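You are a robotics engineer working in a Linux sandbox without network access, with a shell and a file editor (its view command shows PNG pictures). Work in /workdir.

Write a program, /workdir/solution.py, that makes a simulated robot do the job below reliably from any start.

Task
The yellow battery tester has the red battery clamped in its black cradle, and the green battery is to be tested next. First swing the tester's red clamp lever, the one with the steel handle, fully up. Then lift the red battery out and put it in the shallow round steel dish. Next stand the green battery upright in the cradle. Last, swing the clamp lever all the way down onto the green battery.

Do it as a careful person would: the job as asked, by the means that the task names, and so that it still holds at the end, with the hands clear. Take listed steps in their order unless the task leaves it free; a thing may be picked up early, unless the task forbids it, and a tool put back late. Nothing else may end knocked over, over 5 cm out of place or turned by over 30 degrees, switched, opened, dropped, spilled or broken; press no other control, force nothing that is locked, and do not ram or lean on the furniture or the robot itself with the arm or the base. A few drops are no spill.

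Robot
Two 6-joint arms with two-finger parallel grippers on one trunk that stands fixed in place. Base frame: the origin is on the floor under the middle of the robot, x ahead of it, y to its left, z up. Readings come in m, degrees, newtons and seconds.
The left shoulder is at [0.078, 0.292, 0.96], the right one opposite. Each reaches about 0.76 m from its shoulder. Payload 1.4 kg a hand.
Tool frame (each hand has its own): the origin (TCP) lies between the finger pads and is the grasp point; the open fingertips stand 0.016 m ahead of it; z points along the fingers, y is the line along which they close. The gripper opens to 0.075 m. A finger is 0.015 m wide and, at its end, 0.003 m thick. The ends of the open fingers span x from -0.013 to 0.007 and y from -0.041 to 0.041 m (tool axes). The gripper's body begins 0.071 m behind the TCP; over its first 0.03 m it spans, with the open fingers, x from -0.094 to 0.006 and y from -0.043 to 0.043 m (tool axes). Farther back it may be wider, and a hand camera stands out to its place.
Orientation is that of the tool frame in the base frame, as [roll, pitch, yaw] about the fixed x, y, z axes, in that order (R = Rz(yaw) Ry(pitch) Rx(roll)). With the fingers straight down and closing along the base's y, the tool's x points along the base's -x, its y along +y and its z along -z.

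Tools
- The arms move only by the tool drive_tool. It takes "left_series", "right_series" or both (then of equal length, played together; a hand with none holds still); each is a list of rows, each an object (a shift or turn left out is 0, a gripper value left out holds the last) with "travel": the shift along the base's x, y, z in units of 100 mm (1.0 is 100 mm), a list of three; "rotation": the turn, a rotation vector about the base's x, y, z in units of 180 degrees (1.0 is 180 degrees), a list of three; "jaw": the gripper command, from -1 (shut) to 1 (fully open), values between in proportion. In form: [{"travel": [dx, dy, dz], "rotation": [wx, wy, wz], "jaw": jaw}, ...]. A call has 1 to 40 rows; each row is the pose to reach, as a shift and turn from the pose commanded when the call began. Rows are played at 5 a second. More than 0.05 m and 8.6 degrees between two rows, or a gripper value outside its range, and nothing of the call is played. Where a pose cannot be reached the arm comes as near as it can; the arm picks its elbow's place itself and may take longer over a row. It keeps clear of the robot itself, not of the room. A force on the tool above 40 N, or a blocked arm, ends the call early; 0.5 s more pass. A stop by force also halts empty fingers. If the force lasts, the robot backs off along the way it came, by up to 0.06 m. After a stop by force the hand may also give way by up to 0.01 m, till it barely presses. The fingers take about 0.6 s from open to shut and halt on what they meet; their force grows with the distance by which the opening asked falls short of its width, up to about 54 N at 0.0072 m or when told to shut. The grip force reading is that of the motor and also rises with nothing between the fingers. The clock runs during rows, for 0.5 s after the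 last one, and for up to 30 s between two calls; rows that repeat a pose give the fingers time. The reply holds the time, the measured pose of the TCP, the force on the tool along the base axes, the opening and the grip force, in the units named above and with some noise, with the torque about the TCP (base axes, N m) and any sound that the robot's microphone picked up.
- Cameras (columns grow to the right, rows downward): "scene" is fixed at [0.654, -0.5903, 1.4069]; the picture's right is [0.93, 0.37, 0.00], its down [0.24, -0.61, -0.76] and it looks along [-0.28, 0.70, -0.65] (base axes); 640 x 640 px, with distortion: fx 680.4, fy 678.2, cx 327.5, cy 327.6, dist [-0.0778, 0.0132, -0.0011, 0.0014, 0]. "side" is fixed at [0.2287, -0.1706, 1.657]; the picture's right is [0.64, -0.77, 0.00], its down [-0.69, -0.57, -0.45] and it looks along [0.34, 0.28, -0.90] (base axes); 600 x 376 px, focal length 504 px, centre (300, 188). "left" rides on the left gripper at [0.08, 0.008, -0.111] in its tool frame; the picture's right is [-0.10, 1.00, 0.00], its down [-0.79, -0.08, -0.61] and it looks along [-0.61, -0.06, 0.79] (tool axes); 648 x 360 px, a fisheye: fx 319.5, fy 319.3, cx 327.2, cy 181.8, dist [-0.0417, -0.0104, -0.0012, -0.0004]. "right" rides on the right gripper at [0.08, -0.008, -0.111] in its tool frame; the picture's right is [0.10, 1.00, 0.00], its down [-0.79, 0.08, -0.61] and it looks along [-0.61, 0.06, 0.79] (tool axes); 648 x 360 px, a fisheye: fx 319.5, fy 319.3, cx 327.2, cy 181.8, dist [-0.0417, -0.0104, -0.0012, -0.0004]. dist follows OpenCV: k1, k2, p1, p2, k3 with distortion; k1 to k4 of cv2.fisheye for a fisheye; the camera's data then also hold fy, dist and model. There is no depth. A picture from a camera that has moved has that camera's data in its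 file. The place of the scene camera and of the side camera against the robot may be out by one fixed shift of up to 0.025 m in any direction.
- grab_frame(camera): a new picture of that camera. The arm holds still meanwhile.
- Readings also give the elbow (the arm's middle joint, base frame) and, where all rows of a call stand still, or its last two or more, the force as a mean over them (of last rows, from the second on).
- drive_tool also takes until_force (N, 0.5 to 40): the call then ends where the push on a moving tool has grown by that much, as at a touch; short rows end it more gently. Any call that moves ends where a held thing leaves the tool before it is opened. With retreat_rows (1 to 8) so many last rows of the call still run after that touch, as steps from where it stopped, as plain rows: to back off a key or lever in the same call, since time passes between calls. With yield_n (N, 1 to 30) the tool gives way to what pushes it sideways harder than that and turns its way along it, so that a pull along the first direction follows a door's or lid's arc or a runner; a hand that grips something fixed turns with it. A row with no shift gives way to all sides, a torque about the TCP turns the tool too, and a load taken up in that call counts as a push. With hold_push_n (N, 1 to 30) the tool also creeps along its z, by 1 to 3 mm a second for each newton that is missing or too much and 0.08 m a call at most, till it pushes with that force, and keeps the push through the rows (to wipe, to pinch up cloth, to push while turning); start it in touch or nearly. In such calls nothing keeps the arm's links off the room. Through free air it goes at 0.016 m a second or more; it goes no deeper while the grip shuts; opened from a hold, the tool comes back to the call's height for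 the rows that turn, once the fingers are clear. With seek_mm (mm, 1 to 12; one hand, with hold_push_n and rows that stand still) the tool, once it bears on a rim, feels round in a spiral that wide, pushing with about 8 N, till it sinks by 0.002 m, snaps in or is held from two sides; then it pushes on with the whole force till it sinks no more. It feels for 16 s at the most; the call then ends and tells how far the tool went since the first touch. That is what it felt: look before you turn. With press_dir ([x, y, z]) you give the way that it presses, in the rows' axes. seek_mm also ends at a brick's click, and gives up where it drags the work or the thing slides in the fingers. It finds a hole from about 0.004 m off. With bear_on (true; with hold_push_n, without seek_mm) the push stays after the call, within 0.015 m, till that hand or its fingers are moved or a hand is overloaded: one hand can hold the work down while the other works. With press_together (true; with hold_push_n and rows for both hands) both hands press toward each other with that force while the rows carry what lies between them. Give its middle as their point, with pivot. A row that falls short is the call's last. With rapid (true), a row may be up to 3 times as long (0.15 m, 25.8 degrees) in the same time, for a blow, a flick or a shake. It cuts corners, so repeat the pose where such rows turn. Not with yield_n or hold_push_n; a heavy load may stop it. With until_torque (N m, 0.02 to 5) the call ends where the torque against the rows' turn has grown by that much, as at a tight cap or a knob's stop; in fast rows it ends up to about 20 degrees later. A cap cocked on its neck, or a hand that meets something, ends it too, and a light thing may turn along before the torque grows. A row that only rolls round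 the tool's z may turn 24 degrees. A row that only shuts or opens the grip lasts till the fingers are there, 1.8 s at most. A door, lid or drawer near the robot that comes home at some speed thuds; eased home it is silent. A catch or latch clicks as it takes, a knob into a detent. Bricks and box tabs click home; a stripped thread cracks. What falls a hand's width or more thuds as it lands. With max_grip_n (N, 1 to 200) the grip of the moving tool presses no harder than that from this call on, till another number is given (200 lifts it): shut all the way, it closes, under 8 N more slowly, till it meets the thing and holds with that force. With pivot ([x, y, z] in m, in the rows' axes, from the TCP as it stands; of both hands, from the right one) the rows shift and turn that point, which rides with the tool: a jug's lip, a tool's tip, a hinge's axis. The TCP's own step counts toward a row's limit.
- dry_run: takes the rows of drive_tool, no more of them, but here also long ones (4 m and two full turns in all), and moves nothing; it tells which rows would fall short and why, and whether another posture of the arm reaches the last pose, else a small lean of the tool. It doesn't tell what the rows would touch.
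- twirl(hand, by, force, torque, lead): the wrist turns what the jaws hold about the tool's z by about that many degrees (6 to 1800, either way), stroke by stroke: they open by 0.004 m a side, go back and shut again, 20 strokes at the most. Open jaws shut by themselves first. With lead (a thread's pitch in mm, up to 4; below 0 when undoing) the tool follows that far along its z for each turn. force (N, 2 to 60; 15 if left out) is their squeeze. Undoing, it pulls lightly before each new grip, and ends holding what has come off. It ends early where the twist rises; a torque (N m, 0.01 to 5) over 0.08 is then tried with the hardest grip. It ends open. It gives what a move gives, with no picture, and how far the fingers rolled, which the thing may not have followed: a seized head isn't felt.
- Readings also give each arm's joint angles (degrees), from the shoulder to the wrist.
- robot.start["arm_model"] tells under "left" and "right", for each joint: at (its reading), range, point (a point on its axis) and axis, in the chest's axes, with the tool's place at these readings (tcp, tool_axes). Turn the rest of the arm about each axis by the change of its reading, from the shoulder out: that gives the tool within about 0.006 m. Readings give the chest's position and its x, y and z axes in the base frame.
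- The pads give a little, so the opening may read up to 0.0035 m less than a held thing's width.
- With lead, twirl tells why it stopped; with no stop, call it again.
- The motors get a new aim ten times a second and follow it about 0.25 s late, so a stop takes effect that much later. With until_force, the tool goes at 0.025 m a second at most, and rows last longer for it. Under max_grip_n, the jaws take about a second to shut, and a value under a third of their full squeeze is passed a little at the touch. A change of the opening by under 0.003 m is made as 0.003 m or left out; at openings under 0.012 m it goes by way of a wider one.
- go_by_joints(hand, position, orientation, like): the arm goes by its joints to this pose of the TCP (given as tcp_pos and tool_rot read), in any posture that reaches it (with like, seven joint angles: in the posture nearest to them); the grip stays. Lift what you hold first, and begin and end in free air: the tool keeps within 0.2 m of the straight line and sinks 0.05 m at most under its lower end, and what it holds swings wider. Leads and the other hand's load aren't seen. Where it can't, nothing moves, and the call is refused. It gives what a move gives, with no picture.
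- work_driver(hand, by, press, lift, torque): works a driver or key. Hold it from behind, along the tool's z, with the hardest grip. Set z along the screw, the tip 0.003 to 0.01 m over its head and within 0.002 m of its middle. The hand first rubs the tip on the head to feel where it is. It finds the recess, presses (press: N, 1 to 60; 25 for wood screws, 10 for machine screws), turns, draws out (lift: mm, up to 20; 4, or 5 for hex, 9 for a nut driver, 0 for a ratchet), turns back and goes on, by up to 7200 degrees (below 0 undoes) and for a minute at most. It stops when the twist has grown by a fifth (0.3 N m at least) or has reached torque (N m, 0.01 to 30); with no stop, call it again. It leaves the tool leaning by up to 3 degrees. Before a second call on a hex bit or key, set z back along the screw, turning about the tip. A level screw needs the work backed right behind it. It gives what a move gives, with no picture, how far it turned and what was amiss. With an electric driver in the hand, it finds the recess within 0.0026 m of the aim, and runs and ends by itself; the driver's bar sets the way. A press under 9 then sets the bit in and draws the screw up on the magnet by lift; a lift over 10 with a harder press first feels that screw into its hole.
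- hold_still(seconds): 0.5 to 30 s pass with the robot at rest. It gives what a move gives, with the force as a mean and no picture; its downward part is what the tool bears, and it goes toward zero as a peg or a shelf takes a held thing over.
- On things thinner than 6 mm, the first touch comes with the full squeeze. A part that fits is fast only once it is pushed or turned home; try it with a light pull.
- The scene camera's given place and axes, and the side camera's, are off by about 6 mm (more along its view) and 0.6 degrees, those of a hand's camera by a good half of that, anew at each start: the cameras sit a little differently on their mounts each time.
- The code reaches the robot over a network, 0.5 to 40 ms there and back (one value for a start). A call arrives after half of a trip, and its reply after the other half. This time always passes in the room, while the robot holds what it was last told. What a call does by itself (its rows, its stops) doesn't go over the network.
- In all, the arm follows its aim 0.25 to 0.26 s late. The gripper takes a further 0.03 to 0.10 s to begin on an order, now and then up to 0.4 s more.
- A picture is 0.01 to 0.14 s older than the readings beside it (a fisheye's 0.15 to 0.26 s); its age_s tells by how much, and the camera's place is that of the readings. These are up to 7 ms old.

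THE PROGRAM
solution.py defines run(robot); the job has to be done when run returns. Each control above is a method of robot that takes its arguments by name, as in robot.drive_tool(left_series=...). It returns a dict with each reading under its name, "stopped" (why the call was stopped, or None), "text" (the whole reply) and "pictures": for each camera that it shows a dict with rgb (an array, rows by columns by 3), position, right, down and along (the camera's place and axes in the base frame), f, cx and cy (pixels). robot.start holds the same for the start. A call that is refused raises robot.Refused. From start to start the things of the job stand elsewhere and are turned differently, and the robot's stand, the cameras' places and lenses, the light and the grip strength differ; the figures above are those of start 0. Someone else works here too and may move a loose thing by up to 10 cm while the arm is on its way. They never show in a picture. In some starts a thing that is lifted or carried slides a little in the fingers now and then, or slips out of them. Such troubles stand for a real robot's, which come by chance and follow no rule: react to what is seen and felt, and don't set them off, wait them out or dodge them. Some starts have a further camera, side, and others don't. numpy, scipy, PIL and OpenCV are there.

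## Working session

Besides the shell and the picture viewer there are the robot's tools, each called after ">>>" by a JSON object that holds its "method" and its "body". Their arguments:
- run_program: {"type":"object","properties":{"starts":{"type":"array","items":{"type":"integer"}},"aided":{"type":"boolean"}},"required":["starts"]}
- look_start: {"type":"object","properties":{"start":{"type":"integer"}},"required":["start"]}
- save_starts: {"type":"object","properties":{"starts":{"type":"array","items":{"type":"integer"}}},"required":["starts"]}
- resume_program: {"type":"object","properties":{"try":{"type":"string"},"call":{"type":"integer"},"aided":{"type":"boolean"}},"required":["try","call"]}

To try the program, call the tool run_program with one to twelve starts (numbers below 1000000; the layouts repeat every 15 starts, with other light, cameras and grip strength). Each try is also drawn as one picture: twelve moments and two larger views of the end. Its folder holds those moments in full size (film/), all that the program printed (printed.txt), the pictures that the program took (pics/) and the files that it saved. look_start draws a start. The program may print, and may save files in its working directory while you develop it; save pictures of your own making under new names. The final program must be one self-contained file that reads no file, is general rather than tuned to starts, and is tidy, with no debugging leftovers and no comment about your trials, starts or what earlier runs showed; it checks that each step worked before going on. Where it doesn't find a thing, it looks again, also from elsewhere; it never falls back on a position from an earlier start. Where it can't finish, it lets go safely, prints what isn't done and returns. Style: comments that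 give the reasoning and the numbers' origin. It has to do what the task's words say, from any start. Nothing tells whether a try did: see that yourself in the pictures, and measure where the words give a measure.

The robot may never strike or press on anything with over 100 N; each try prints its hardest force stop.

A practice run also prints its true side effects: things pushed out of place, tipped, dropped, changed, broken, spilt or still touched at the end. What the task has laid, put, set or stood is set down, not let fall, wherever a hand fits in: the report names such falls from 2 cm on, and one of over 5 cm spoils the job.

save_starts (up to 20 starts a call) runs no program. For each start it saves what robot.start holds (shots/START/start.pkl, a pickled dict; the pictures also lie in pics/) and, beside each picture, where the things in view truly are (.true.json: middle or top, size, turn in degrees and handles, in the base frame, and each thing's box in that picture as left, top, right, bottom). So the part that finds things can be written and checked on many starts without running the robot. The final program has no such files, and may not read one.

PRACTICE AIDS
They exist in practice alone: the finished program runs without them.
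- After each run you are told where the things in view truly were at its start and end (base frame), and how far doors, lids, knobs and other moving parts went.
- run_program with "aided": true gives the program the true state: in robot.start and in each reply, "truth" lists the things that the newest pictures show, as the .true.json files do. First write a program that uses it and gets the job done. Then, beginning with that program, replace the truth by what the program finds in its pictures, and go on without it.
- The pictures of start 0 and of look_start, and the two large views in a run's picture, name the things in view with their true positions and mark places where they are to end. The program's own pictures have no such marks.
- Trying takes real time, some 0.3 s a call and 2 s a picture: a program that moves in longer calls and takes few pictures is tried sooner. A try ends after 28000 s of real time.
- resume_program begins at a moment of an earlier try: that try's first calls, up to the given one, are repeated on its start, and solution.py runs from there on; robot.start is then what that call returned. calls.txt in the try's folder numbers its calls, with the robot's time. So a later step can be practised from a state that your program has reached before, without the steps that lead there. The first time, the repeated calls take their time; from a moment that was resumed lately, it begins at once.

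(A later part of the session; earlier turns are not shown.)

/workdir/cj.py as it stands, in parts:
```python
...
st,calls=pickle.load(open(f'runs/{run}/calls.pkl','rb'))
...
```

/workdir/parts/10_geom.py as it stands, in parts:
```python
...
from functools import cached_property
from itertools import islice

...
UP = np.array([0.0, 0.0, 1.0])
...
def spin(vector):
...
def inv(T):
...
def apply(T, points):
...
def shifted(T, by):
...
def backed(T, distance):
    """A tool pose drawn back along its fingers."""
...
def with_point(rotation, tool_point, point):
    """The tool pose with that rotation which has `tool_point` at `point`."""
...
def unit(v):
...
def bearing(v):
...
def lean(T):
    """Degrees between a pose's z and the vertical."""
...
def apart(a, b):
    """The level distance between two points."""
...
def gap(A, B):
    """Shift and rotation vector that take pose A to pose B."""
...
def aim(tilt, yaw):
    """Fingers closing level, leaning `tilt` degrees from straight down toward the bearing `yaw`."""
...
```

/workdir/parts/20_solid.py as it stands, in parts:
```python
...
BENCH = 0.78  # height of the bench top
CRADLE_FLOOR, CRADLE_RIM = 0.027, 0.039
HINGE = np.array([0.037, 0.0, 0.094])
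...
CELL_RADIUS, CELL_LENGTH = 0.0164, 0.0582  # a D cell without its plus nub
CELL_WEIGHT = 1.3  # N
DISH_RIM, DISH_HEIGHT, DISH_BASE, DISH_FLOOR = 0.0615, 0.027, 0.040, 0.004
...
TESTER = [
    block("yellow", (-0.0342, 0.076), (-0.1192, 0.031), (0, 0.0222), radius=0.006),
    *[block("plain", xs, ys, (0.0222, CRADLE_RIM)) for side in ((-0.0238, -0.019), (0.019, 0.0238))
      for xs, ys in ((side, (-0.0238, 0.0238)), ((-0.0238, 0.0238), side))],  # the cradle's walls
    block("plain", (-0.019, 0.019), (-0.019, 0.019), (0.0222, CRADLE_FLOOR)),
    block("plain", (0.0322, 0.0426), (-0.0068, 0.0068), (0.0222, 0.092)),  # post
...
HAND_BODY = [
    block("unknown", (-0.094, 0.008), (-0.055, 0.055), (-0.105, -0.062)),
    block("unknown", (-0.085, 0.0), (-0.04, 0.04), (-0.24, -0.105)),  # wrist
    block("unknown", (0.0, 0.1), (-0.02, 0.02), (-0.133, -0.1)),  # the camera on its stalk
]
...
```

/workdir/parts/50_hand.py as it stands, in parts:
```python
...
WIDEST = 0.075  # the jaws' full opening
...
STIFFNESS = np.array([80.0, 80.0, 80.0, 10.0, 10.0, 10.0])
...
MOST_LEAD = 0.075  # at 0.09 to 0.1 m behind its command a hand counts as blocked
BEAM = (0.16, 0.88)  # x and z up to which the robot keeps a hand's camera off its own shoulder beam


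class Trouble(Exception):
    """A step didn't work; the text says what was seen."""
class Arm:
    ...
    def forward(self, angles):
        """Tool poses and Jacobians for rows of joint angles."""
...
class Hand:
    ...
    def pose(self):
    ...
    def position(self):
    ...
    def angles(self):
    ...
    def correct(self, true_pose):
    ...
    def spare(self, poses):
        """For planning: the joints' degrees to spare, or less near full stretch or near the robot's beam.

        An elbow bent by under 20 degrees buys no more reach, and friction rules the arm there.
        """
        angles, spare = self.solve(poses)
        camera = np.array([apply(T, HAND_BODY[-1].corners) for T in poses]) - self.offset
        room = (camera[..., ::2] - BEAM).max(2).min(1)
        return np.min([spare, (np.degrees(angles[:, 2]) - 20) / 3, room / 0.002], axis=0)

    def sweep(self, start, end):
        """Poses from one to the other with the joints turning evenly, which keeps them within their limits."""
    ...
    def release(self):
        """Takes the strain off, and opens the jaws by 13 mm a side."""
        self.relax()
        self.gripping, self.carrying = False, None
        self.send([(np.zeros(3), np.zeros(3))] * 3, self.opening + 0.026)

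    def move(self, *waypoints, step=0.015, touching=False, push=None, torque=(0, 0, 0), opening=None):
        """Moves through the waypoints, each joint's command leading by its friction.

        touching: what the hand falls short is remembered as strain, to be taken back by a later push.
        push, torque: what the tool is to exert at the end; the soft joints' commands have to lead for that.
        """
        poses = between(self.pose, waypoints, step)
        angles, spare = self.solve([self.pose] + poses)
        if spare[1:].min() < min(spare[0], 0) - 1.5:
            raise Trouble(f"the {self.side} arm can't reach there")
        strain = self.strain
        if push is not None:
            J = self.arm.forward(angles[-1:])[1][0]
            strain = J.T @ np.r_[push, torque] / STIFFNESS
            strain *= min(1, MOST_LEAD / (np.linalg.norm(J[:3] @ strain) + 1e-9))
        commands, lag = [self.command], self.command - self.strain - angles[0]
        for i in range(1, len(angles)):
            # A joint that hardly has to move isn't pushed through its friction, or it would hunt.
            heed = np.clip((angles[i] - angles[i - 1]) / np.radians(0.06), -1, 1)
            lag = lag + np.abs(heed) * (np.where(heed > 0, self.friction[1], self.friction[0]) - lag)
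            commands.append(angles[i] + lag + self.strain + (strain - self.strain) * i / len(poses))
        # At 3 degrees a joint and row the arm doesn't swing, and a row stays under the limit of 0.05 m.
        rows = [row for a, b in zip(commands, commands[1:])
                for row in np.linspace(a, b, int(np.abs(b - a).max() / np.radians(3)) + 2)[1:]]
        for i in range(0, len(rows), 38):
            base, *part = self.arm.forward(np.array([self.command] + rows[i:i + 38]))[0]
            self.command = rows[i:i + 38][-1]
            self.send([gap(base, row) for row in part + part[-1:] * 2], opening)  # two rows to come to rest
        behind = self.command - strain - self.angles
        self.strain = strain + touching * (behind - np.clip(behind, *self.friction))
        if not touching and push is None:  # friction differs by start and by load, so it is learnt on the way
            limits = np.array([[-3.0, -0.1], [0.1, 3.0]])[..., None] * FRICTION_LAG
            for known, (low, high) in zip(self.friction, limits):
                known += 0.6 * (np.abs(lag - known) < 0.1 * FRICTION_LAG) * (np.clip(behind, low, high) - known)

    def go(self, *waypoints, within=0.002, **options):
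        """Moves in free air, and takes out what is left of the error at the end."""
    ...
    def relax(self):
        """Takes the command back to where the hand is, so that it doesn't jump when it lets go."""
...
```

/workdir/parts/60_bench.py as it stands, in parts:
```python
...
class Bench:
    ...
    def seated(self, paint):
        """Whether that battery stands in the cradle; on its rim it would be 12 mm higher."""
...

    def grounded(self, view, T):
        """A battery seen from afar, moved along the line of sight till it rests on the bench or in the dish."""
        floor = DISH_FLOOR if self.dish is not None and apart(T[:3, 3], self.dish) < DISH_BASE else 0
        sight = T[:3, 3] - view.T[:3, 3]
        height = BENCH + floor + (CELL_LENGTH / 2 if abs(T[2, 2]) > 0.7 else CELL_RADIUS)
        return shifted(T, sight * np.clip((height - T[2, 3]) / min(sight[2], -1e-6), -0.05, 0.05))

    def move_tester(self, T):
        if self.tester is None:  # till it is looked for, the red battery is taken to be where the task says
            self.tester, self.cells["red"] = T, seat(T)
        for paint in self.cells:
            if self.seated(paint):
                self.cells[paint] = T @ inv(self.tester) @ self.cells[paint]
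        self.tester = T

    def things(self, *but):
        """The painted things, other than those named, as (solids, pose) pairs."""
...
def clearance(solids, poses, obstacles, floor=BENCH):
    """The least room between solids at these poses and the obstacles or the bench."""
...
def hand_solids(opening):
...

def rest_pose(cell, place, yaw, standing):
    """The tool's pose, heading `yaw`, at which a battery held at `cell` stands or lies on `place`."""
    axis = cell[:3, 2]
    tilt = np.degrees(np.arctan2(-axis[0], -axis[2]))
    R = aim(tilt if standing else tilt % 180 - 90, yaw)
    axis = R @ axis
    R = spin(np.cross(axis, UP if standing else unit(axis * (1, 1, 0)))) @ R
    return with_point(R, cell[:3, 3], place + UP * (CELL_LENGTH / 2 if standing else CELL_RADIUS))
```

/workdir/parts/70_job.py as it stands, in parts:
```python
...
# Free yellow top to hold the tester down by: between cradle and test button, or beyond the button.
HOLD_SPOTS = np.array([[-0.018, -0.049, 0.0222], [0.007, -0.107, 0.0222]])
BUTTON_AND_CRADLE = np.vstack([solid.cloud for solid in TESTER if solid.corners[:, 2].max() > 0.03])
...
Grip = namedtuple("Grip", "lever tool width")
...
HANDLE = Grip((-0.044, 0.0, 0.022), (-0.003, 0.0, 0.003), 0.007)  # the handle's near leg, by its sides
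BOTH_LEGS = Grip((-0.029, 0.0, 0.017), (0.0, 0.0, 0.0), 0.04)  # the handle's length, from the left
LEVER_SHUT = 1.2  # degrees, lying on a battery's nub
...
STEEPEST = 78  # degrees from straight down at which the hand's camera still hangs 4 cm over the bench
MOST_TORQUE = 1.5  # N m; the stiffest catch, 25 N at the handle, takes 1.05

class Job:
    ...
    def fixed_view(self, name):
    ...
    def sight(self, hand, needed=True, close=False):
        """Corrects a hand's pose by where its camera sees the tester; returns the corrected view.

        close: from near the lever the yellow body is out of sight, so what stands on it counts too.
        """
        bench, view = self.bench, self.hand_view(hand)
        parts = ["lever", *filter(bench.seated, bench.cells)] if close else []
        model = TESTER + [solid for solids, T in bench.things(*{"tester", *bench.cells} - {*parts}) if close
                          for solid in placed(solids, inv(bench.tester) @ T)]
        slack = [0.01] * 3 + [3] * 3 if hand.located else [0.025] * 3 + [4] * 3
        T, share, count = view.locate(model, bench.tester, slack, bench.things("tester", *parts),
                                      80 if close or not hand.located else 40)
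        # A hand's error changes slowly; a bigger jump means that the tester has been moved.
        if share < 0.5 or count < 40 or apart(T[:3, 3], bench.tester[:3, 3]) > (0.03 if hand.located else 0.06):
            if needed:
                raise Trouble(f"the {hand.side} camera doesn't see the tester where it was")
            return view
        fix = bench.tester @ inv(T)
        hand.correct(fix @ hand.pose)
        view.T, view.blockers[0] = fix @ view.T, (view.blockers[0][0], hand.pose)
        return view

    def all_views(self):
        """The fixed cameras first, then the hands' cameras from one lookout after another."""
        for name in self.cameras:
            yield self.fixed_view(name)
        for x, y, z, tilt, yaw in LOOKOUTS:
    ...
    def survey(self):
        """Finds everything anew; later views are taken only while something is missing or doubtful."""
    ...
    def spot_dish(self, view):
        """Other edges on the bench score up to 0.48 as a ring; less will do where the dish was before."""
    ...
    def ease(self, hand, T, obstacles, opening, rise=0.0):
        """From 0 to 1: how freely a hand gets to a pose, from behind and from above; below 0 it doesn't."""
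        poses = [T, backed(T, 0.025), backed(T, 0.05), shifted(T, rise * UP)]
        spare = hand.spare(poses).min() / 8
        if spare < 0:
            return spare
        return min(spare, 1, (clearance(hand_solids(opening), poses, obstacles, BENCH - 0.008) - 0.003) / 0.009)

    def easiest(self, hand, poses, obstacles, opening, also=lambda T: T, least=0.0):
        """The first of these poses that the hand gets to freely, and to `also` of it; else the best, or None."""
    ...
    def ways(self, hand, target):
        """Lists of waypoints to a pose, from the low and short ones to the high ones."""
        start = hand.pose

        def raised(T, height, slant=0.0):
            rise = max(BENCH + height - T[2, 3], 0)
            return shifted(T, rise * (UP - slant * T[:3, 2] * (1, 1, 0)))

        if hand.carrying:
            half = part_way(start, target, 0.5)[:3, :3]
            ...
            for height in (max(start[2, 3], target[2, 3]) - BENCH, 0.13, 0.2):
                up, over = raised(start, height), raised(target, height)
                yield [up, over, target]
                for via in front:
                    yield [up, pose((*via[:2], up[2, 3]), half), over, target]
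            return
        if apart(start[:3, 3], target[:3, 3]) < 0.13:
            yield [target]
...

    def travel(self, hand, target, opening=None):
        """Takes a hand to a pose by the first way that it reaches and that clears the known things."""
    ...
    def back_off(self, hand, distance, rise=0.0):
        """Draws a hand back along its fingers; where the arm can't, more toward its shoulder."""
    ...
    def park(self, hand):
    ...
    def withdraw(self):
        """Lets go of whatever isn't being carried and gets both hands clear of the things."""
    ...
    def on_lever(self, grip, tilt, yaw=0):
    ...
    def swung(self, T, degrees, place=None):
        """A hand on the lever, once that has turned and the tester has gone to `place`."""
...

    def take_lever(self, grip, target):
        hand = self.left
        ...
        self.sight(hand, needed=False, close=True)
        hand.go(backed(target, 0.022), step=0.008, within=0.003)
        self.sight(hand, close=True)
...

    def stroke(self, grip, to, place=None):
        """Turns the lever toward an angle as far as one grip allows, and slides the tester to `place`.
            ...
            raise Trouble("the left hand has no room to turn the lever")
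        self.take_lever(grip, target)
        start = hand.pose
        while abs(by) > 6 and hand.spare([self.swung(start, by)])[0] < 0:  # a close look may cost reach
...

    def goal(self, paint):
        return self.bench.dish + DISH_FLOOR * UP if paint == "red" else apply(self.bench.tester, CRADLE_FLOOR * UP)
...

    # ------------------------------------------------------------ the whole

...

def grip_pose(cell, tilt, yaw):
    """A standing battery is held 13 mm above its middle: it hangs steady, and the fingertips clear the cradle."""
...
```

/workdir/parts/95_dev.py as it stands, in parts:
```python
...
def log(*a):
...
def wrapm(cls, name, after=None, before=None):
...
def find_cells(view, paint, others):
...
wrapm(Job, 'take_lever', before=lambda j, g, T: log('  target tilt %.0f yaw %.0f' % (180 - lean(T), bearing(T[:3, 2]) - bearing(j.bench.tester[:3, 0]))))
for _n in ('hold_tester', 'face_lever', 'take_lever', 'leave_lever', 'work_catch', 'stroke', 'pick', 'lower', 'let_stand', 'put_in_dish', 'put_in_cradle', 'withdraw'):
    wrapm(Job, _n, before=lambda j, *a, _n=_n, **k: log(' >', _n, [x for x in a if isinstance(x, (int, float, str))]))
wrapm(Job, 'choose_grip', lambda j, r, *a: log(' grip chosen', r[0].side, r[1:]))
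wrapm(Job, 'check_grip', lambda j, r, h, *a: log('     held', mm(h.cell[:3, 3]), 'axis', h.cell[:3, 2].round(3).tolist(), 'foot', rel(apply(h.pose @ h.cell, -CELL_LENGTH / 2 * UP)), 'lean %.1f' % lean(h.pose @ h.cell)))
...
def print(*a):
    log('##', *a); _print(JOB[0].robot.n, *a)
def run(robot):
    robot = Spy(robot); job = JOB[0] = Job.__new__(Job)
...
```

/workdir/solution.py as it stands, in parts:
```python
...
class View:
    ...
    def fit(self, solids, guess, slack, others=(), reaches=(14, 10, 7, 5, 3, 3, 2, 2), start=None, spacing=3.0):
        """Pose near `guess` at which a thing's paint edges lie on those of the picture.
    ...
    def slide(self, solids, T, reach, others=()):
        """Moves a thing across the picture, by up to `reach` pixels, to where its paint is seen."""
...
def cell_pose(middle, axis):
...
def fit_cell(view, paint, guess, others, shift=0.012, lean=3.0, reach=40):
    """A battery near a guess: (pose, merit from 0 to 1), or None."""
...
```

```bash
cd /workdir; python - <<'P'
p='parts/50_hand.py'; s=open(p).read()
s=s.replace('''        An elbow bent by under 20 degrees buys no more reach, and friction rules the arm there.''','''        An elbow bent by 27 degrees has only 3 mm of reach left, and friction rules the arm there.''')
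s=s.replace("(np.degrees(angles[:, 2]) - 20) / 3","(np.degrees(angles[:, 2]) - 27) / 2")
s=s.replace('''        self.relax()
        self.gripping, self.carrying = False, None
''','''        self.strain = self.strain + self.sag([self.angles])[0]
        self.gripping, self.carrying = False, None
        self.relax()
''')
s=s.replace('''    def move(self, *waypoints, step''','''    def sag(self, angles):
        """How far the weight of what is carried pulls each joint back, for rows of joint angles."""
        return self.arm.forward(np.array(angles))[1][:, 2] * (CELL_WEIGHT if self.carrying else 0) / STIFFNESS

    def move(self, *waypoints, step''')
s=s.replace('''"""Moves through the waypoints, each joint's command leading by its friction.''','''"""Moves through the waypoints, each joint's command leading by its friction and its sag.''')
s=s.replace('''        commands, lag = [self.command], self.command - self.strain - angles[0]
''','''        sag = self.sag(angles)
        commands, lag = [self.command], self.command - self.strain - sag[0] - angles[0]
''')
s=s.replace("commands.append(angles[i] + lag + self.strain +","commands.append(angles[i] + lag + sag[i] + self.strain +")
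s=s.replace("behind = self.command - strain - self.angles","behind = self.command - strain - sag[-1] - self.angles")
open(p,'w').write(s)

p='parts/60_bench.py'; s=open(p).read()
old=s[s.index('    def grounded('):s.index('    def move_tester')]
new='''    def grounded(self, view, T):
        """A battery seen from afar, moved along the line of sight to the first thing that it can rest on."""
        sight = T[:3, 3] - view.T[:3, 3]
        height = BENCH + CELL_LENGTH / 2 * abs(T[2, 2]) + CELL_RADIUS * np.hypot(*T[:2, 2])
        for floor in (CRADLE_RIM, TESTER_TOP, DISH_FLOOR, 0):
            rest = shifted(T, sight * np.clip((height + floor - T[2, 3]) / min(sight[2], -1e-6), -0.07, 0.07))
            under = apply(inv(self.tester), rest[:3, 3]) * (1, 1, 0)
            if {CRADLE_RIM: np.abs(under).max() < 0.024,
                TESTER_TOP: TESTER[0].distance(np.array([under + 0.01 * UP]))[0] < 0,
                DISH_FLOOR: self.dish is not None and apart(rest[:3, 3], self.dish) < DISH_BASE}.get(floor, True):
                return rest

'''
s=s.replace(old,new)
old=s[s.index('def rest_pose'):]
new='''def stands(cell):
    return lean(cell) < 15


def grip_pose(cell, tilt, yaw):
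    """The tool's pose for taking a battery; for a fallen one, `yaw` counts from the bearing of its plus end.

    A standing one is held 13 mm above its middle: it hangs steady, and the fingertips clear the cradle.
    A fallen one is held 4 mm above its axis, so that the fingertips clear the bench.
    """
    if stands(cell):
        return pose(cell[:3, 3] + 0.013 * UP, aim(tilt, yaw))
    toward_plus = 0.008 * cell[:3, 2] * (yaw % 180 == 0)
    return pose(cell[:3, 3] + 0.004 * UP + toward_plus, aim(tilt, bearing(cell[:3, 2]) + yaw))


def width_in(held):
    """A battery's width between the jaws, which may hold it by its sides or by its ends."""
    return CELL_LENGTH + NUB_HEIGHT if abs(held[1, 2]) > 0.7 else 2 * CELL_RADIUS


def rest_pose(held, place, yaw, standing):
    """The tool's pose, heading `yaw`, at which a battery that it holds so stands or lies on `place`."""
    axis = held[:3, 2]
    tilt = np.degrees(np.arctan2(-axis[0], -axis[2]))
    R = aim(tilt if standing else 20 if abs(axis[1]) > 0.7 else tilt % 180 - 90, yaw)
    axis = R @ axis
    R = spin(np.cross(axis, UP if standing else unit(axis * (1, 1, 0)))) @ R
    return with_point(R, held[:3, 3], place + UP * (CELL_LENGTH / 2 if standing else CELL_RADIUS))
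'''
s=s.replace(old,new)
open(p,'w').write(s)

p='parts/20_solid.py'; s=open(p).read()
s=s.replace("CRADLE_FLOOR, CRADLE_RIM = 0.027, 0.039","TESTER_TOP, CRADLE_FLOOR, CRADLE_RIM = 0.0222, 0.027, 0.039")
s=s.replace("0.0222)","TESTER_TOP)").replace("(0.0222,","(TESTER_TOP,")
s=s.replace("CELL_WEIGHT = 1.3","NUB_RADIUS, NUB_HEIGHT = 0.005, 0.002\nCELL_WEIGHT = 1.3")
open(p,'w').write(s)

p='parts/70_job.py'; s=open(p).read()
s=s.replace("[[-0.018, -0.049, 0.0222], [0.007, -0.107, 0.0222]]","[[-0.018, -0.049, TESTER_TOP], [0.007, -0.107, TESTER_TOP]]")
s=s.replace("BOTH_LEGS = Grip((-0.029, 0.0, 0.017)","BOTH_LEGS = Grip((-0.029, 0.0, 0.0185)")
old=s[s.index("        # A hand's error changes slowly"):s.index("        hand.correct(fix @ hand.pose)")]
new='''        fix = bench.tester @ inv(T)
        # A hand's error changes by up to 2 cm with its posture; a bigger jump means that the tester has been moved.
        jump = np.linalg.norm(gap(hand.pose, fix @ hand.pose)[0])
        if share < 0.55 or count < 40 or jump > (0.025 if hand.located else 0.06):
            if needed:
                hand.located = False
                raise Trouble(f"the {hand.side} camera doesn't see the tester where it was")
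            return view
'''
s=s.replace(old,new)
s=s.replace('''        return min(spare, 1, (clearance(hand_solids(opening), poses, obstacles, BENCH - 0.008) - 0.003) / 0.009)
''','''        # Other tools stand behind the tester, unmodelled; a hand's body goes low there only if it must.
        body = np.vstack([apply(T, solid.corners) for solid in HAND_BODY])
        behind = ((body[:, 0] > self.bench.home[0, 3] + 0.06) & (body[:, 2] < BENCH + 0.1)).any()
        room = clearance(hand_solids(opening), poses, obstacles, BENCH - 0.008)
        return min(spare, 0.15 if behind else 1, (room - 0.003) / 0.009)
''')
s=s.replace('''                yield [up, over, target]
                for via in front:
                    yield [up, pose((*via[:2], up[2, 3]), half), over, target]
''','''                yield [up, over, target]
                for via in front:
                    yield [up, pose((*via[:2], up[2, 3]), half), over, target]
                yield [up, *hand.sweep(up, over), target]
''')
# stroke: plan again when a close look has cost reach
old=s[s.index("    def take_lever("):s.index("        hand.go(backed(target, 0.022)")]
new='''    def near_lever(self, grip, target):
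        """Brings the open jaws close to the lever; returns whether they get there after what that look shows."""
        self.travel(self.left, backed(target, 0.04), grip.width + 0.024)
        self.sight(self.left, needed=False, close=True)
        return self.left.spare([target])[0] > 0

    def take_lever(self, grip, target):
        hand = self.left
'''
s=s.replace(old,new)
old=s[s.index("    def stroke("):s.index("        start = hand.pose\n        while abs(by) > 6")]
new='''    def plan_stroke(self, grip, to):
        """The pose at which to grip the lever, and the degrees toward an angle that the hand can then turn it."""
        hand, bench = self.left, self.bench
        obstacles, whole = bench.obstacles(hand, "lever"), to - bench.angle
        best = (0.0, None, 0.0)
        for tilt in range(STEEPEST, 0, -6):
            target = self.on_lever(grip, tilt)
            ease = self.ease(hand, target, obstacles, grip.width + 0.024)
            for by in np.linspace(0, whole, int(abs(whole) / 6) + 2)[1:]:
                if ease < 0.3 or not 0 < tilt - by <= STEEPEST:
                    break
                ease = min(ease, self.ease(hand, self.swung(target, by), obstacles, grip.width + 0.026))
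                if ease >= 0.3 and abs(by) + 5 * ease > best[0]:
                    best = (abs(by) + 5 * ease, target, by)
        if best[1] is None:
            raise Trouble("the left hand has no room to turn the lever")
        return best[1:]

    def stroke(self, grip, to, place=None):
        """Turns the lever toward an angle as far as one grip allows, and slides the tester to `place`.

        The hand holds hard and turns with the lever: a torque doesn't drag the tester as a push would.
        With no place given, the tester goes back toward where it first stood.
        """
        hand, bench = self.left, self.bench
        for _ in range(3):
            target, by = self.plan_stroke(grip, to)
            if self.near_lever(grip, target):
                break
        self.take_lever(grip, target)
'''
s=s.replace(old,new)
s=s.replace('''        self.take_lever(grip, target)
        start, width = hand.pose, hand.opening''','''        self.near_lever(grip, target)
        self.take_lever(grip, target)
        start, width = hand.pose, hand.opening''')

old=s[s.index("    def goal(self, paint):"):s.index("    # ------------------------------------------------------------ the whole")]
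new='''    def goal(self, paint, cell):
        """Where a battery is to rest, and whether standing; a fallen red one may lie in the dish."""
        if paint == "red":
            return self.bench.dish + DISH_FLOOR * UP, lean(cell) < 45
        return apply(self.bench.tester, CRADLE_FLOOR * UP), True

    def headings(self, hand, place, most=45):
        """Yaws for a hand at a place, the most natural first."""
        natural = bearing(place - hand.arm.points[0])
        return [natural + side * turned for turned in range(0, most + 1, 15) for side in (1, -1)][1:]

    def best_rest(self, hand, held, place, standing, obstacles):
        """The easiest pose at which to set down a battery held so: (ease, pose)."""
        best = (-np.inf, None)
        for yaw in self.headings(hand, place, 135):
            T = rest_pose(held, place, yaw, standing)
            ease = self.ease(hand, T, obstacles, min(width_in(held) + 0.027, WIDEST), 0.025)
            if ease > best[0] + 0.05:
                best = (ease, T)
            if ease > 0.95:
                break
        return best

    def grips(self, paint, cell):
        """Every way to take a battery, the steadiest first: ease, hand, (tilt, yaw), and its pose in the tool."""
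        for hand in sorted(self.hands, key=lambda hand: apart(hand.arm.points[0], cell[:3, 3])):
            obstacles = self.bench.obstacles(hand, paint)
            if stands(cell):
                grips = product((45, 50, 38, 54, 30, 20), self.headings(hand, cell[:3, 3]))
            else:  # by its sides, or else by its ends
                grips = [*product((20, 33, 45, 5, -10, -22, -33), (0, 180)), *product((20, 0, 35), (90, -90))]
            for grip in grips:
                T = grip_pose(cell, *grip)
                ease = self.ease(hand, T, obstacles, min(width_in(inv(T) @ cell) + 0.032, WIDEST), 0.03)
                if ease > 0:
                    yield ease, hand, grip, inv(T) @ cell

    def direct_grip(self, paint, cell, least=0.0):
        """The hand and grip with which a battery is best taken straight to its goal, or None."""
        place, standing = self.goal(paint, cell)
        best, rests = (least, None), {}
        for ease, hand, grip, held in self.grips(paint, cell):
            key = (hand.side, *held[:3, 2].round(1))
            if ease > best[0] + 0.05 and not (standing and width_in(held) > CELL_LENGTH):
                if key not in rests:
                    rests[key] = self.best_rest(hand, held, place, standing, self.bench.obstacles(hand, paint))[0]
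                if min(ease, rests[key]) > best[0] + 0.05:
                    best = (min(ease, rests[key]), (hand, grip))
            if best[0] > 0.95:
                break
        return best[1]

    def plan_carry(self, paint):
        """The hand and grip for a battery and, if that can't get it to its goal, a place and yaw to take it anew."""
        bench, cell = self.bench, self.bench.cells[paint]
        direct = self.direct_grip(paint, cell, 0.2)
        if direct:
            return *direct, None
        for _, hand, grip, held in sorted(self.grips(paint, cell), key=lambda way: -round(way[0], 1))[:4]:
            obstacles = bench.obstacles(hand, paint)
            for place in apply(bench.tester, BEFORE_TESTER):
                if np.linalg.norm(obstacles - place, axis=1).min() < 0.05:
                    continue
                for yaw in self.headings(hand, place, 105)[::3]:
                    rest = rest_pose(held, place, yaw, lean(cell) < 45)
                    if self.ease(hand, rest, obstacles, WIDEST, 0.025) > 0.5 and self.direct_grip(paint, rest @ held, 0.6):
                        return hand, grip, (place, yaw, lean(cell) < 45)
        direct = self.direct_grip(paint, cell)
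        if direct is None:
            raise Trouble(f"no hand can bring the {paint} battery to its place")
        return *direct, None

    def track_cell(self, hand, paint, shift):
        """Sees from close by where a loose battery is; returns the view, and whether it was as thought."""
        bench, before = self.bench, self.bench.cells[paint]
        view, others = self.sight(hand, needed=bench.seated(paint)), bench.things(paint)
        found = fit_cell(view, paint, before, others, shift, 3.0 if stands(before) else 6.0)
        if found and np.linalg.norm(gap(found[0], before)[0]) < 3 * shift and stands(found[0]) == stands(before):
            bench.cells[paint] = found[0]
            return view, True
        found = max(find_cells(view, paint, others), key=lambda fit: fit[1], default=None)
        if found is None:
            raise Trouble(f"the {paint} battery isn't where it was")
        bench.cells[paint] = found[0]
        return view, False

    def find_plus(self, paint):
        """Looks at the ends of a fallen battery till it is clear which is to go up."""
        bench = self.bench
        for end, hand in product((0, 180), self.hands):
            cell = bench.cells[paint]
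            lookout = self.easiest(hand, [backed(grip_pose(cell, tilt, end + turned), 0.085)
                                          for turned in (0, 25, -25, 45, -45) for tilt in (25, 40)],
                                   bench.obstacles(hand), WIDEST, least=0.3)
            if lookout is not None:
                self.park(hand.other)
                self.travel(hand, lookout, WIDEST)
                view, _ = self.track_cell(hand, paint, 0.012)
                cell = bench.cells[paint]
                way = 1 if lean(cell) < 45 else plus_end(view, cell, bench.things(paint))
                if way:
                    bench.cells[paint] = cell_pose(cell[:3, 3], way * cell[:3, 2])
                    return
        raise Trouble(f"neither end of the {paint} battery is to be seen")

    def check_grip(self, hand, at_tester=False):
        """Sees how the battery sits in the jaws, since it may slide."""
        paint, view = hand.carrying, self.sight(hand, at_tester)
        found = fit_cell(view, paint, hand.pose @ hand.cell, self.bench.things(paint), 0.005, 5.0)
        if found:
            hand.cell = inv(hand.pose) @ found[0]

    def approach(self, paint):
        """Brings a hand before a battery, planning anew if it turns out to be elsewhere; returns the plan."""
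        for _ in range(3):
            if paint == "green" and lean(self.bench.cells[paint]) > 45:
                self.find_plus(paint)
            hand, grip, aside = self.plan_carry(paint)
            self.park(hand.other)
            cell = self.bench.cells[paint]
            self.travel(hand, backed(grip_pose(cell, *grip), 0.06 if stands(cell) else 0.08), WIDEST)
            if self.track_cell(hand, paint, 0.012)[1]:
                return hand, grip, aside
        raise Trouble(f"the {paint} battery isn't where it was")

    def pick(self, hand, paint, grip):
        bench = self.bench

        def target():
            return grip_pose(bench.cells[paint], *grip)

        width = width_in(inv(target()) @ bench.cells[paint])
        for distance, within in ((0.03, 0.003), (0.0, 0.002)):
            hand.go(backed(target(), distance), step=0.01, within=within, opening=width + 0.032)
            if not self.track_cell(hand, paint, 0.005)[1]:
                raise Trouble(f"the {paint} battery moved as the hand came near")
        hand.go(target(), step=0.004, within=0.003)
        if abs(hand.grip() - width) > 0.006:
            raise Trouble(f"the fingers shut to {hand.opening * 1000:.0f} mm, which isn't a battery's width")
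        hand.cell, hand.carrying = inv(hand.pose) @ bench.cells[paint], paint
        hand.cell[1, 3] = 0  # the jaws centre it
        hand.go(shifted(hand.pose, 0.026 * UP), step=0.005, within=0.004)
        self.check_grip(hand)

    def lower(self, hand, rest, beyond):
        """Lowers the battery in small steps till it is borne; returns how far above `rest` that was.

        The force reading is too coarse for this, but the soft arm simply stays behind its command:
        10 mm of that is about the battery's weight.
        """
        short = 0.0
        while short < 0.01 and hand.position[2] > rest[2, 3] - beyond:
            height = hand.position[2] - 0.004
            hand.move(shifted(rest, (height - rest[2, 3]) * UP), step=0.004, touching=True)
            missed = hand.position[2] - height
            short = short + missed if missed > 0.0025 else 0.0
        return hand.position[2] - rest[2, 3]

    def let_go(self, hand):
        self.bench.cells[hand.carrying] = self.bench.cell(hand.carrying)
        hand.release()
        self.back_off(hand, 0.05)

    def set_down(self, hand, rest):
        hand.go(shifted(rest, 0.015 * UP), step=0.008, within=0.005)
        self.lower(hand, rest, 0.015)
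        self.let_go(hand)

    def put_aside(self, hand, place, yaw, standing):
        self.travel(hand, shifted(rest_pose(hand.cell, place, yaw, standing), 0.03 * UP))
        self.check_grip(hand)
        self.set_down(hand, rest_pose(hand.cell, place, yaw, standing))

    def plan_rest(self, hand):
        goal = self.goal(hand.carrying, self.bench.cell(hand.carrying))
        ease, rest = self.best_rest(hand, hand.cell, *goal, self.bench.obstacles(hand))
        if ease < 0:
            raise Trouble(f"the {hand.side} hand can't reach the {hand.carrying} battery's place")
        return rest

    def dish_moved(self):
        before = self.bench.dish
        found = next(filter(None, (self.spot_dish(self.fixed_view(name)) for name in self.cameras)), None)
        if not found:
            raise Trouble("the dish isn't to be seen")
        self.bench.dish = found[0]
        return apart(before, found[0]) > 0.008

    def put_in_dish(self, hand):
        for _ in range(3):
            self.travel(hand, shifted(self.plan_rest(hand), (DISH_HEIGHT + 0.012) * UP))
            self.check_grip(hand)
            if not self.dish_moved():
                return self.set_down(hand, self.plan_rest(hand))
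        raise Trouble("the dish doesn't stay put")

    def put_in_cradle(self, hand):
        """The cradle leaves 2.5 mm a side; a battery that meets the rim is tried again a little aside."""
        bench, hover = self.bench, CRADLE_RIM - CRADLE_FLOOR + 0.008
        rest = self.plan_rest(hand)
        yaw = bearing(rest[:3, 1]) - 90
        self.travel(hand, shifted(rest, (hover + 0.01) * UP))
        for aside in ((0, 0), (0, 0), (0, 1), (0, -1), (1, 0), (-1, 0)):
            place = apply(bench.tester, (*0.002 * np.array(aside), CRADLE_FLOOR))
            for _ in range(4):
                self.check_grip(hand, True)
                rest = rest_pose(hand.cell, place, yaw, True)
                foot = apply(bench.cell("green"), -CELL_LENGTH / 2 * UP)
                if apart(foot, place) < 0.0015 and abs(hand.position[2] - rest[2, 3] - hover) < 0.004:
                    break
                hand.go(shifted(rest, hover * UP), step=0.004, within=0.0015)
            if self.lower(hand, rest, 0.008) < 0.007:
                return self.let_go(hand)
            hand.relax()
            hand.move(shifted(hand.pose, 0.008 * UP), step=0.004)
        raise Trouble("the green battery stops on the cradle's rim")

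    def bring(self, paint):
        bench = self.bench
        if bench.cell(paint) is None or (paint == "red" and bench.dish is None):
            raise Trouble(f"the {paint} battery or its place isn't to be seen")
        hand, aside = next((hand for hand in self.hands if hand.carrying == paint), None), None
        if hand is None:
            hand, grip, aside = self.approach(paint)
            self.pick(hand, paint, grip)
        if aside:
            self.put_aside(hand, *aside)
        else:
            (self.put_in_dish if paint == "red" else self.put_in_cradle)(hand)

'''
s=s.replace(old,new)
s=s.replace(s[s.index('def grip_pose(cell'):s.index('def run(robot)')],'')
s=s.replace("MOST_TORQUE = 1.5","# Free bench to set a battery down on meanwhile: where the hand works the lever from.\nBEFORE_TESTER = [(-0.09, y, 0.0) for y in (0.03, -0.04, 0.1)]\nMOST_TORQUE = 1.5")
open(p,'w').write(s)
p='parts/10_geom.py'; s=open(p).read()
s=s.replace("from itertools import islice","from itertools import islice, product")
open(p,'w').write(s)
p='parts/95_dev.py'; s=open(p).read()
s=s.replace("'let_stand',","'let_go', 'put_aside', 'find_plus',")
s=s.replace("wrapm(Job, 'choose_grip',","wrapm(Job, 'plan_carry',")
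open(p,'w').write(s)
P
cat > exp/e5.py <<'P'
def work(j):
    j.withdraw(); j.survey(); b=j.bench; h=j.left
    cell=b.cells['green']; grip=(54, j.headings(h,cell[:3,3])[0])
    j.travel(h, backed(grip_pose(cell,*grip),.06), WIDEST); j.track_cell(h,'green',.012); j.pick(h,'green',grip)
    j.put_aside(h, cell[:3,3]*(1,1,0)+BENCH*UP+(0.02,-0.05,0), 75, False)
    j.withdraw(); j.survey()
    cell=b.cells['green']; log('CELL',cell.round(3).tolist())
    for end in (0,180):
        for turned in (0,45,-45):
            T=j.easiest(h,[backed(grip_pose(cell,t,end+turned),.085) for t in (25,40)],b.obstacles(h),WIDEST,least=.3)
            if T is not None:
                j.travel(h,T,WIDEST); j.track_cell(h,'green',.012); log('LOOK',end,turned,j.robot.n)
Job.work=work
P
cat parts/[0-9]*.py exp/e5.py > solution.py; python -c "import ast;ast.parse(open('solution.py').read())"
```

```text
(no output)
```

>>> {"method": "run_program", "body": {"starts": [1], "aided": true}}

```text
start 1: the program ran to its end; ended at 17 s after 5 calls; force stops 0; side effects: none; picture: runs/021_start1/film.png
truly, at the start (base frame, m): battery tester contact arm middle [0.509, 0.143, 0.884], turned to 1.2 degrees (shut 0.0, open 100.0); torch battery middle [0.499, 0.143, 0.837], turned -90.0 degrees; steel parts dish middle [0.368, -0.18, 0.793], turned 6.0 degrees; torch battery middle [0.356, 0.291, 0.81], turned 57.0 degrees; battery tester cradle top [0.5, 0.143, 0.807], turned -90.0 degrees; dry ball bearing middle [0.55, -0.138, 0.787], turned -90.0 degrees; bearing packer lever middle [0.648, -0.343, 0.876], turned to -0.0 degrees (shut 0.0, open 14.0); bearing packer lid middle [0.646, -0.243, 0.827], turned to -0.0 degrees (shut 0.0, open 100.0); sanding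 block middle [0.54, -0.53, 0.797], turned -90.0 degrees; bearing packer middle [0.67, -0.288, 0.809], turned -90.0 degrees; battery tester test button middle [0.487, 0.059, 0.811], slid to -0.0 (shut 0.0, open 0.005); battery tester middle [0.521, 0.099, 0.826], turned -90.0 degrees; polishing pad middle [0.65, -0.53, 0.794]; new spark plug middle [0.61, 0.307, 0.829], turned -90.0 degrees; combination spanner middle [0.51, 0.464, 0.783], turned -90.0 degrees; old spark plug middle [0.61, 0.397, 0.829], turned -90.0 degrees
truly, at the end (base frame, m): battery tester contact arm middle [0.509, 0.143, 0.884], turned to 1.2 degrees (shut 0.0, open 100.0); torch battery middle [0.499, 0.143, 0.837], turned -90.0 degrees; steel parts dish middle [0.368, -0.18, 0.793], turned 6.0 degrees; torch battery middle [0.356, 0.291, 0.81], turned 57.0 degrees; battery tester cradle top [0.5, 0.143, 0.807], turned -90.0 degrees; combination spanner middle [0.51, 0.464, 0.783], turned -90.0 degrees; new spark plug middle [0.61, 0.307, 0.829], turned -90.0 degrees; old spark plug middle [0.61, 0.397, 0.829], turned -90.0 degrees; cylinder head middle [0.61, 0.352, 0.799], turned -90.0 degrees; battery tester test button middle [0.487, 0.059, 0.811], slid to -0.0 (shut 0.0, open 0.005); battery tester middle [0.521, 0.099, 0.826], turned -90.0 degrees; sanding block middle [0.54, -0.53, 0.797], turned -90.0 degrees; bearing packer lever middle [0.648, -0.343, 0.876], turned to -0.0 degrees (shut 0.0, open 14.0); socket middle [0.63, 0.51, 0.797], turned -90.0 degrees
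truly, parts that move: battery tester contact arm turns from 0 (shut) to 100 (open) degrees: 1.2 at the start, 1.2 to 1.2 on the way, 1.2 at the end; bearing packer lever turns from 0 (shut) to 14 (open) degrees: -0 at the start, -0 to -0 on the way, -0 at the end; bearing packer lid turns from 0 (shut) to 100 (open) degrees: -0 at the start, -0 to -0 on the way, -0 at the end; battery tester test button slides from 0 (shut) to 5 (open) mm: -0 at the start, -0 to -0 on the way, -0 at the end
Traceback (most recent call last):
  File "solution.py", line 1803, in run
    job.__init__(robot); job.work()
                         ~~~~~~~~^^
  File "solution.py", line 1811, in work
    j.travel(h, backed(grip_pose(cell,*grip),.06), WIDEST); j.track_cell(h,'green',.012); j.pick(h,'green',grip)
    ~~~~~~~~^^^^^^^^^^^^^^^^^^^^^^^^^^^^^^^^^^^^^^^^^^^^^^
  File "solution.py", line 1199, in travel
    return hand.go(*way, within=0.008, step=0.015 if hand.carrying else 0.03, opening=opening)
           ~~~~~~~^^^^^^^^^^^^^^^^^^^^^^^^^^^^^^^^^^^^^^^^^^^^^^^^^^^^^^^^^^^^^^^^^^^^^^^^^^^^
  File "solution.py", line 830, in go
    self.move(*waypoints, **options)
    ~~~~~~~~~^^^^^^^^^^^^^^^^^^^^^^^
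  File "solution.py", line 1750, in g
    r = f(self, *a, **k)
  File "solution.py", line 820, in move
    self.send([gap(base, row) for row in part + part[-1:] * 2], opening)  # two rows to come to rest
    ~~~~~~~~~^^^^^^^^^^^^^^^^^^^^^^^^^^^^^^^^^^^^^^^^^^^^^^^^^^^^^^^^^^^
  File "solution.py", line 773, in send
    raise Trouble(f"the {self.side} arm didn't finish a move ({self.reply['stopped'] or 'out of reach'})")
<run_path>.Trouble: the left arm didn't finish a move (out of reach)
```

```bash
cd /workdir; grep -n "!" runs/021_start1/log.txt | head; python cj.py 021_start1 0 6; python - <<'P'
import pickle
st,c=pickle.load(open('/workdir/runs/021_start1/calls.pkl','rb'));print(c[-1][2]['text'][:700])
P
```

```text
13:      ! left hand out of reach, approached as far as the arm can: row 16 (row 16: the arm would meet the robot's body; short by 0.011 m and 3.0 degrees)
1 left 22 last [-70.4 186.    3.5] [  2.1 -15.3  19.6] | pos [ 249.2  421.  1029.2] [ 179.9   15.1 -160.1] q [-32.5 -13.3 104.3  74.3  86.9 -12.2] F [3.2, -0.8, 1.8] None
2 right 26 last [-144.4 -116.7  149.9] [ -2.5 -16.4 -19.5] | pos [ 249.1 -418.9 1030.2] [-179.9   15.3  160.2] q [-32.2 -13.8 104.5  74.4  86.8 -12. ] F [0.4, 1.8, -3.1] None
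5 left 38 last [  60.5 -132.1 -176.5] [  5.8 -37.5 -21.4] | pos [268.6 330.4 970.3] [-177.9   41.9 -174.3] q [-12.4 -44.9 141.4  41.9  83.5  -5. ] F [0.9, 2.0, 1.9] None
time: 17.4
left_tcp_pos: [0.2686, 0.3304, 0.9703]
left_tool_rot: [-177.9, 41.9, -174.3]
left_ft_force: [0.9, 2.0, 1.9]
left_ft_torque: [0.03, 0.06, -0.06]
left_opening: 0.075
left_grip_force: 0.0
left_joint angles: [-12.4, -44.9, 0.0, 141.4, 41.9, 83.5, -5.0]
left_elbow: [-0.1021, 0.2639, 1.1469]
left hand out of reach, approached as far as the arm can: row 16 (row 16: the arm would meet the robot's body; short by 0.011 m and 3.0 degrees)
right_tcp_pos: [0.2492, -0.4191, 1.0306]
right_tool_rot: [-179.9, 15.4, 160.2]
right_ft_force: [1.0, 0.8, -1.8]
right_ft_torque: [-0.07, -0.03, -0.08]
right_opening: 0.075
right_grip_force: 0.1
right_joint angles: [-32.2, -13.8, 0.0, 104.4, 74.4, 86.8, -12.
```

```bash
cd /workdir; python - <<'P'
p='parts/50_hand.py'; s=open(p).read()
s=s.replace('''        room = (camera[..., ::2] - BEAM).max(2).min(1)
''','''        room = np.minimum((camera[..., ::2] - BEAM).max(2),
                          np.linalg.norm(camera - self.arm.points[1], axis=2) - SHOULDER).min(1)
''')
s=s.replace('''BEAM = (0.16, 0.88)  # x and z up to which the robot keeps a hand's camera off its own shoulder beam
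''','''# The robot keeps a hand's camera off its own body: x and z up to which its beam counts, and a shoulder's radius.
BEAM, SHOULDER = (0.16, 0.88), 0.08
''')
s=s.replace("or near the robot's beam.","or near the robot's body.")
open(p,'w').write(s)
P
sed -i 's/grip=(54,/grip=(50,/' exp/e5.py; cat parts/[0-9]*.py exp/e5.py > solution.py
```

```text
(no output)
```

>>> {"method": "run_program", "body": {"starts": [4], "aided": true}}

```text
start 4: the program ran to its end; ended at 33 s after 15 calls; force stops 0; side effects: test cell is still touched; picture: runs/022_start4/film.png
truly, at the start (base frame, m): battery tester contact arm middle [0.509, 0.154, 0.884], turned to 1.2 degrees (shut 0.0, open 100.0); torch battery middle [0.499, 0.154, 0.837], turned -90.0 degrees; steel parts dish middle [0.313, -0.014, 0.793], turned 157.0 degrees; torch battery middle [0.466, 0.301, 0.81], turned -177.0 degrees; battery tester cradle top [0.5, 0.154, 0.807], turned -90.0 degrees; dry ball bearing middle [0.55, -0.127, 0.787], turned -90.0 degrees; bearing packer lever middle [0.648, -0.332, 0.876], turned to -0.0 degrees (shut 0.0, open 14.0); bearing packer lid middle [0.646, -0.232, 0.827], turned to -0.0 degrees (shut 0.0, open 100.0); sanding block middle [0.54, -0.53, 0.797], turned -90.0 degrees; bearing packer middle [0.67, -0.277, 0.809], turned -90.0 degrees; battery tester test button middle [0.487, 0.07, 0.811], slid to -0.0 (shut 0.0, open 0.005); battery tester middle [0.521, 0.11, 0.826], turned -90.0 degrees; polishing pad middle [0.65, -0.53, 0.794]; new spark plug middle [0.61, 0.318, 0.829], turned -90.0 degrees; combination spanner middle [0.51, 0.475, 0.783], turned -90.0 degrees; old spark plug middle [0.61, 0.408, 0.829], turned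 -90.0 degrees
truly, at the end (base frame, m): battery tester contact arm middle [0.509, 0.154, 0.884], turned to 1.2 degrees (shut 0.0, open 100.0); torch battery middle [0.499, 0.154, 0.837], turned -90.0 degrees; steel parts dish middle [0.313, -0.014, 0.793], turned 157.0 degrees; torch battery middle [0.467, 0.302, 0.836], turned -177.0 degrees; battery tester cradle top [0.5, 0.154, 0.807], turned -90.0 degrees; new spark plug middle [0.61, 0.318, 0.829], turned -90.0 degrees; cylinder head middle [0.61, 0.363, 0.799], turned -90.0 degrees; old spark plug middle [0.61, 0.408, 0.829], turned -90.0 degrees; combination spanner middle [0.51, 0.475, 0.783], turned -90.0 degrees; battery tester middle [0.521, 0.11, 0.826], turned -90.0 degrees; battery tester test button middle [0.487, 0.07, 0.811], slid to -0.0 (shut 0.0, open 0.005); socket middle [0.63, 0.51, 0.797], turned -90.0 degrees; sanding block middle [0.54, -0.53, 0.797], turned -90.0 degrees; socket holder middle [0.82, 0.51, 0.788], turned -90.0 degrees; brake disc middle [0.88, 0.29, 0.786], turned -90.0 degrees; bearing packer lever middle [0.648, -0.332, 0.876], turned to -0.0 degrees (shut 0.0, open 14.0)
truly, parts that move: battery tester contact arm turns from 0 (shut) to 100 (open) degrees: 1.2 at the start, 1.2 to 1.2 on the way, 1.2 at the end; bearing packer lever turns from 0 (shut) to 14 (open) degrees: -0 at the start, -0 to -0 on the way, -0 at the end; bearing packer lid turns from 0 (shut) to 100 (open) degrees: -0 at the start, -0 to -0 on the way, -0 at the end; battery tester test button slides from 0 (shut) to 5 (open) mm: -0 at the start, -0 to -0 on the way, -0 at the end
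Traceback (most recent call last):
  File "solution.py", line 1805, in run
    job.__init__(robot); job.work()
                         ~~~~~~~~^^
  File "solution.py", line 1814, in work
    j.put_aside(h, cell[:3,3]*(1,1,0)+BENCH*UP+(0.02,-0.05,0), 75, False)
    ~~~~~~~~~~~^^^^^^^^^^^^^^^^^^^^^^^^^^^^^^^^^^^^^^^^^^^^^^^^^^^^^^^^^^
  File "solution.py", line 1752, in g
    r = f(self, *a, **k)
  File "solution.py", line 1617, in put_aside
    self.travel(hand, shifted(rest_pose(hand.cell, place, yaw, standing), 0.03 * UP))
    ~~~~~~~~~~~^^^^^^^^^^^^^^^^^^^^^^^^^^^^^^^^^^^^^^^^^^^^^^^^^^^^^^^^^^^^^^^^^^^^^^
  File "solution.py", line 1202, in travel
    raise Trouble(f"the {hand.side} hand finds no clear way")
<run_path>.Trouble: the left hand finds no clear way
```

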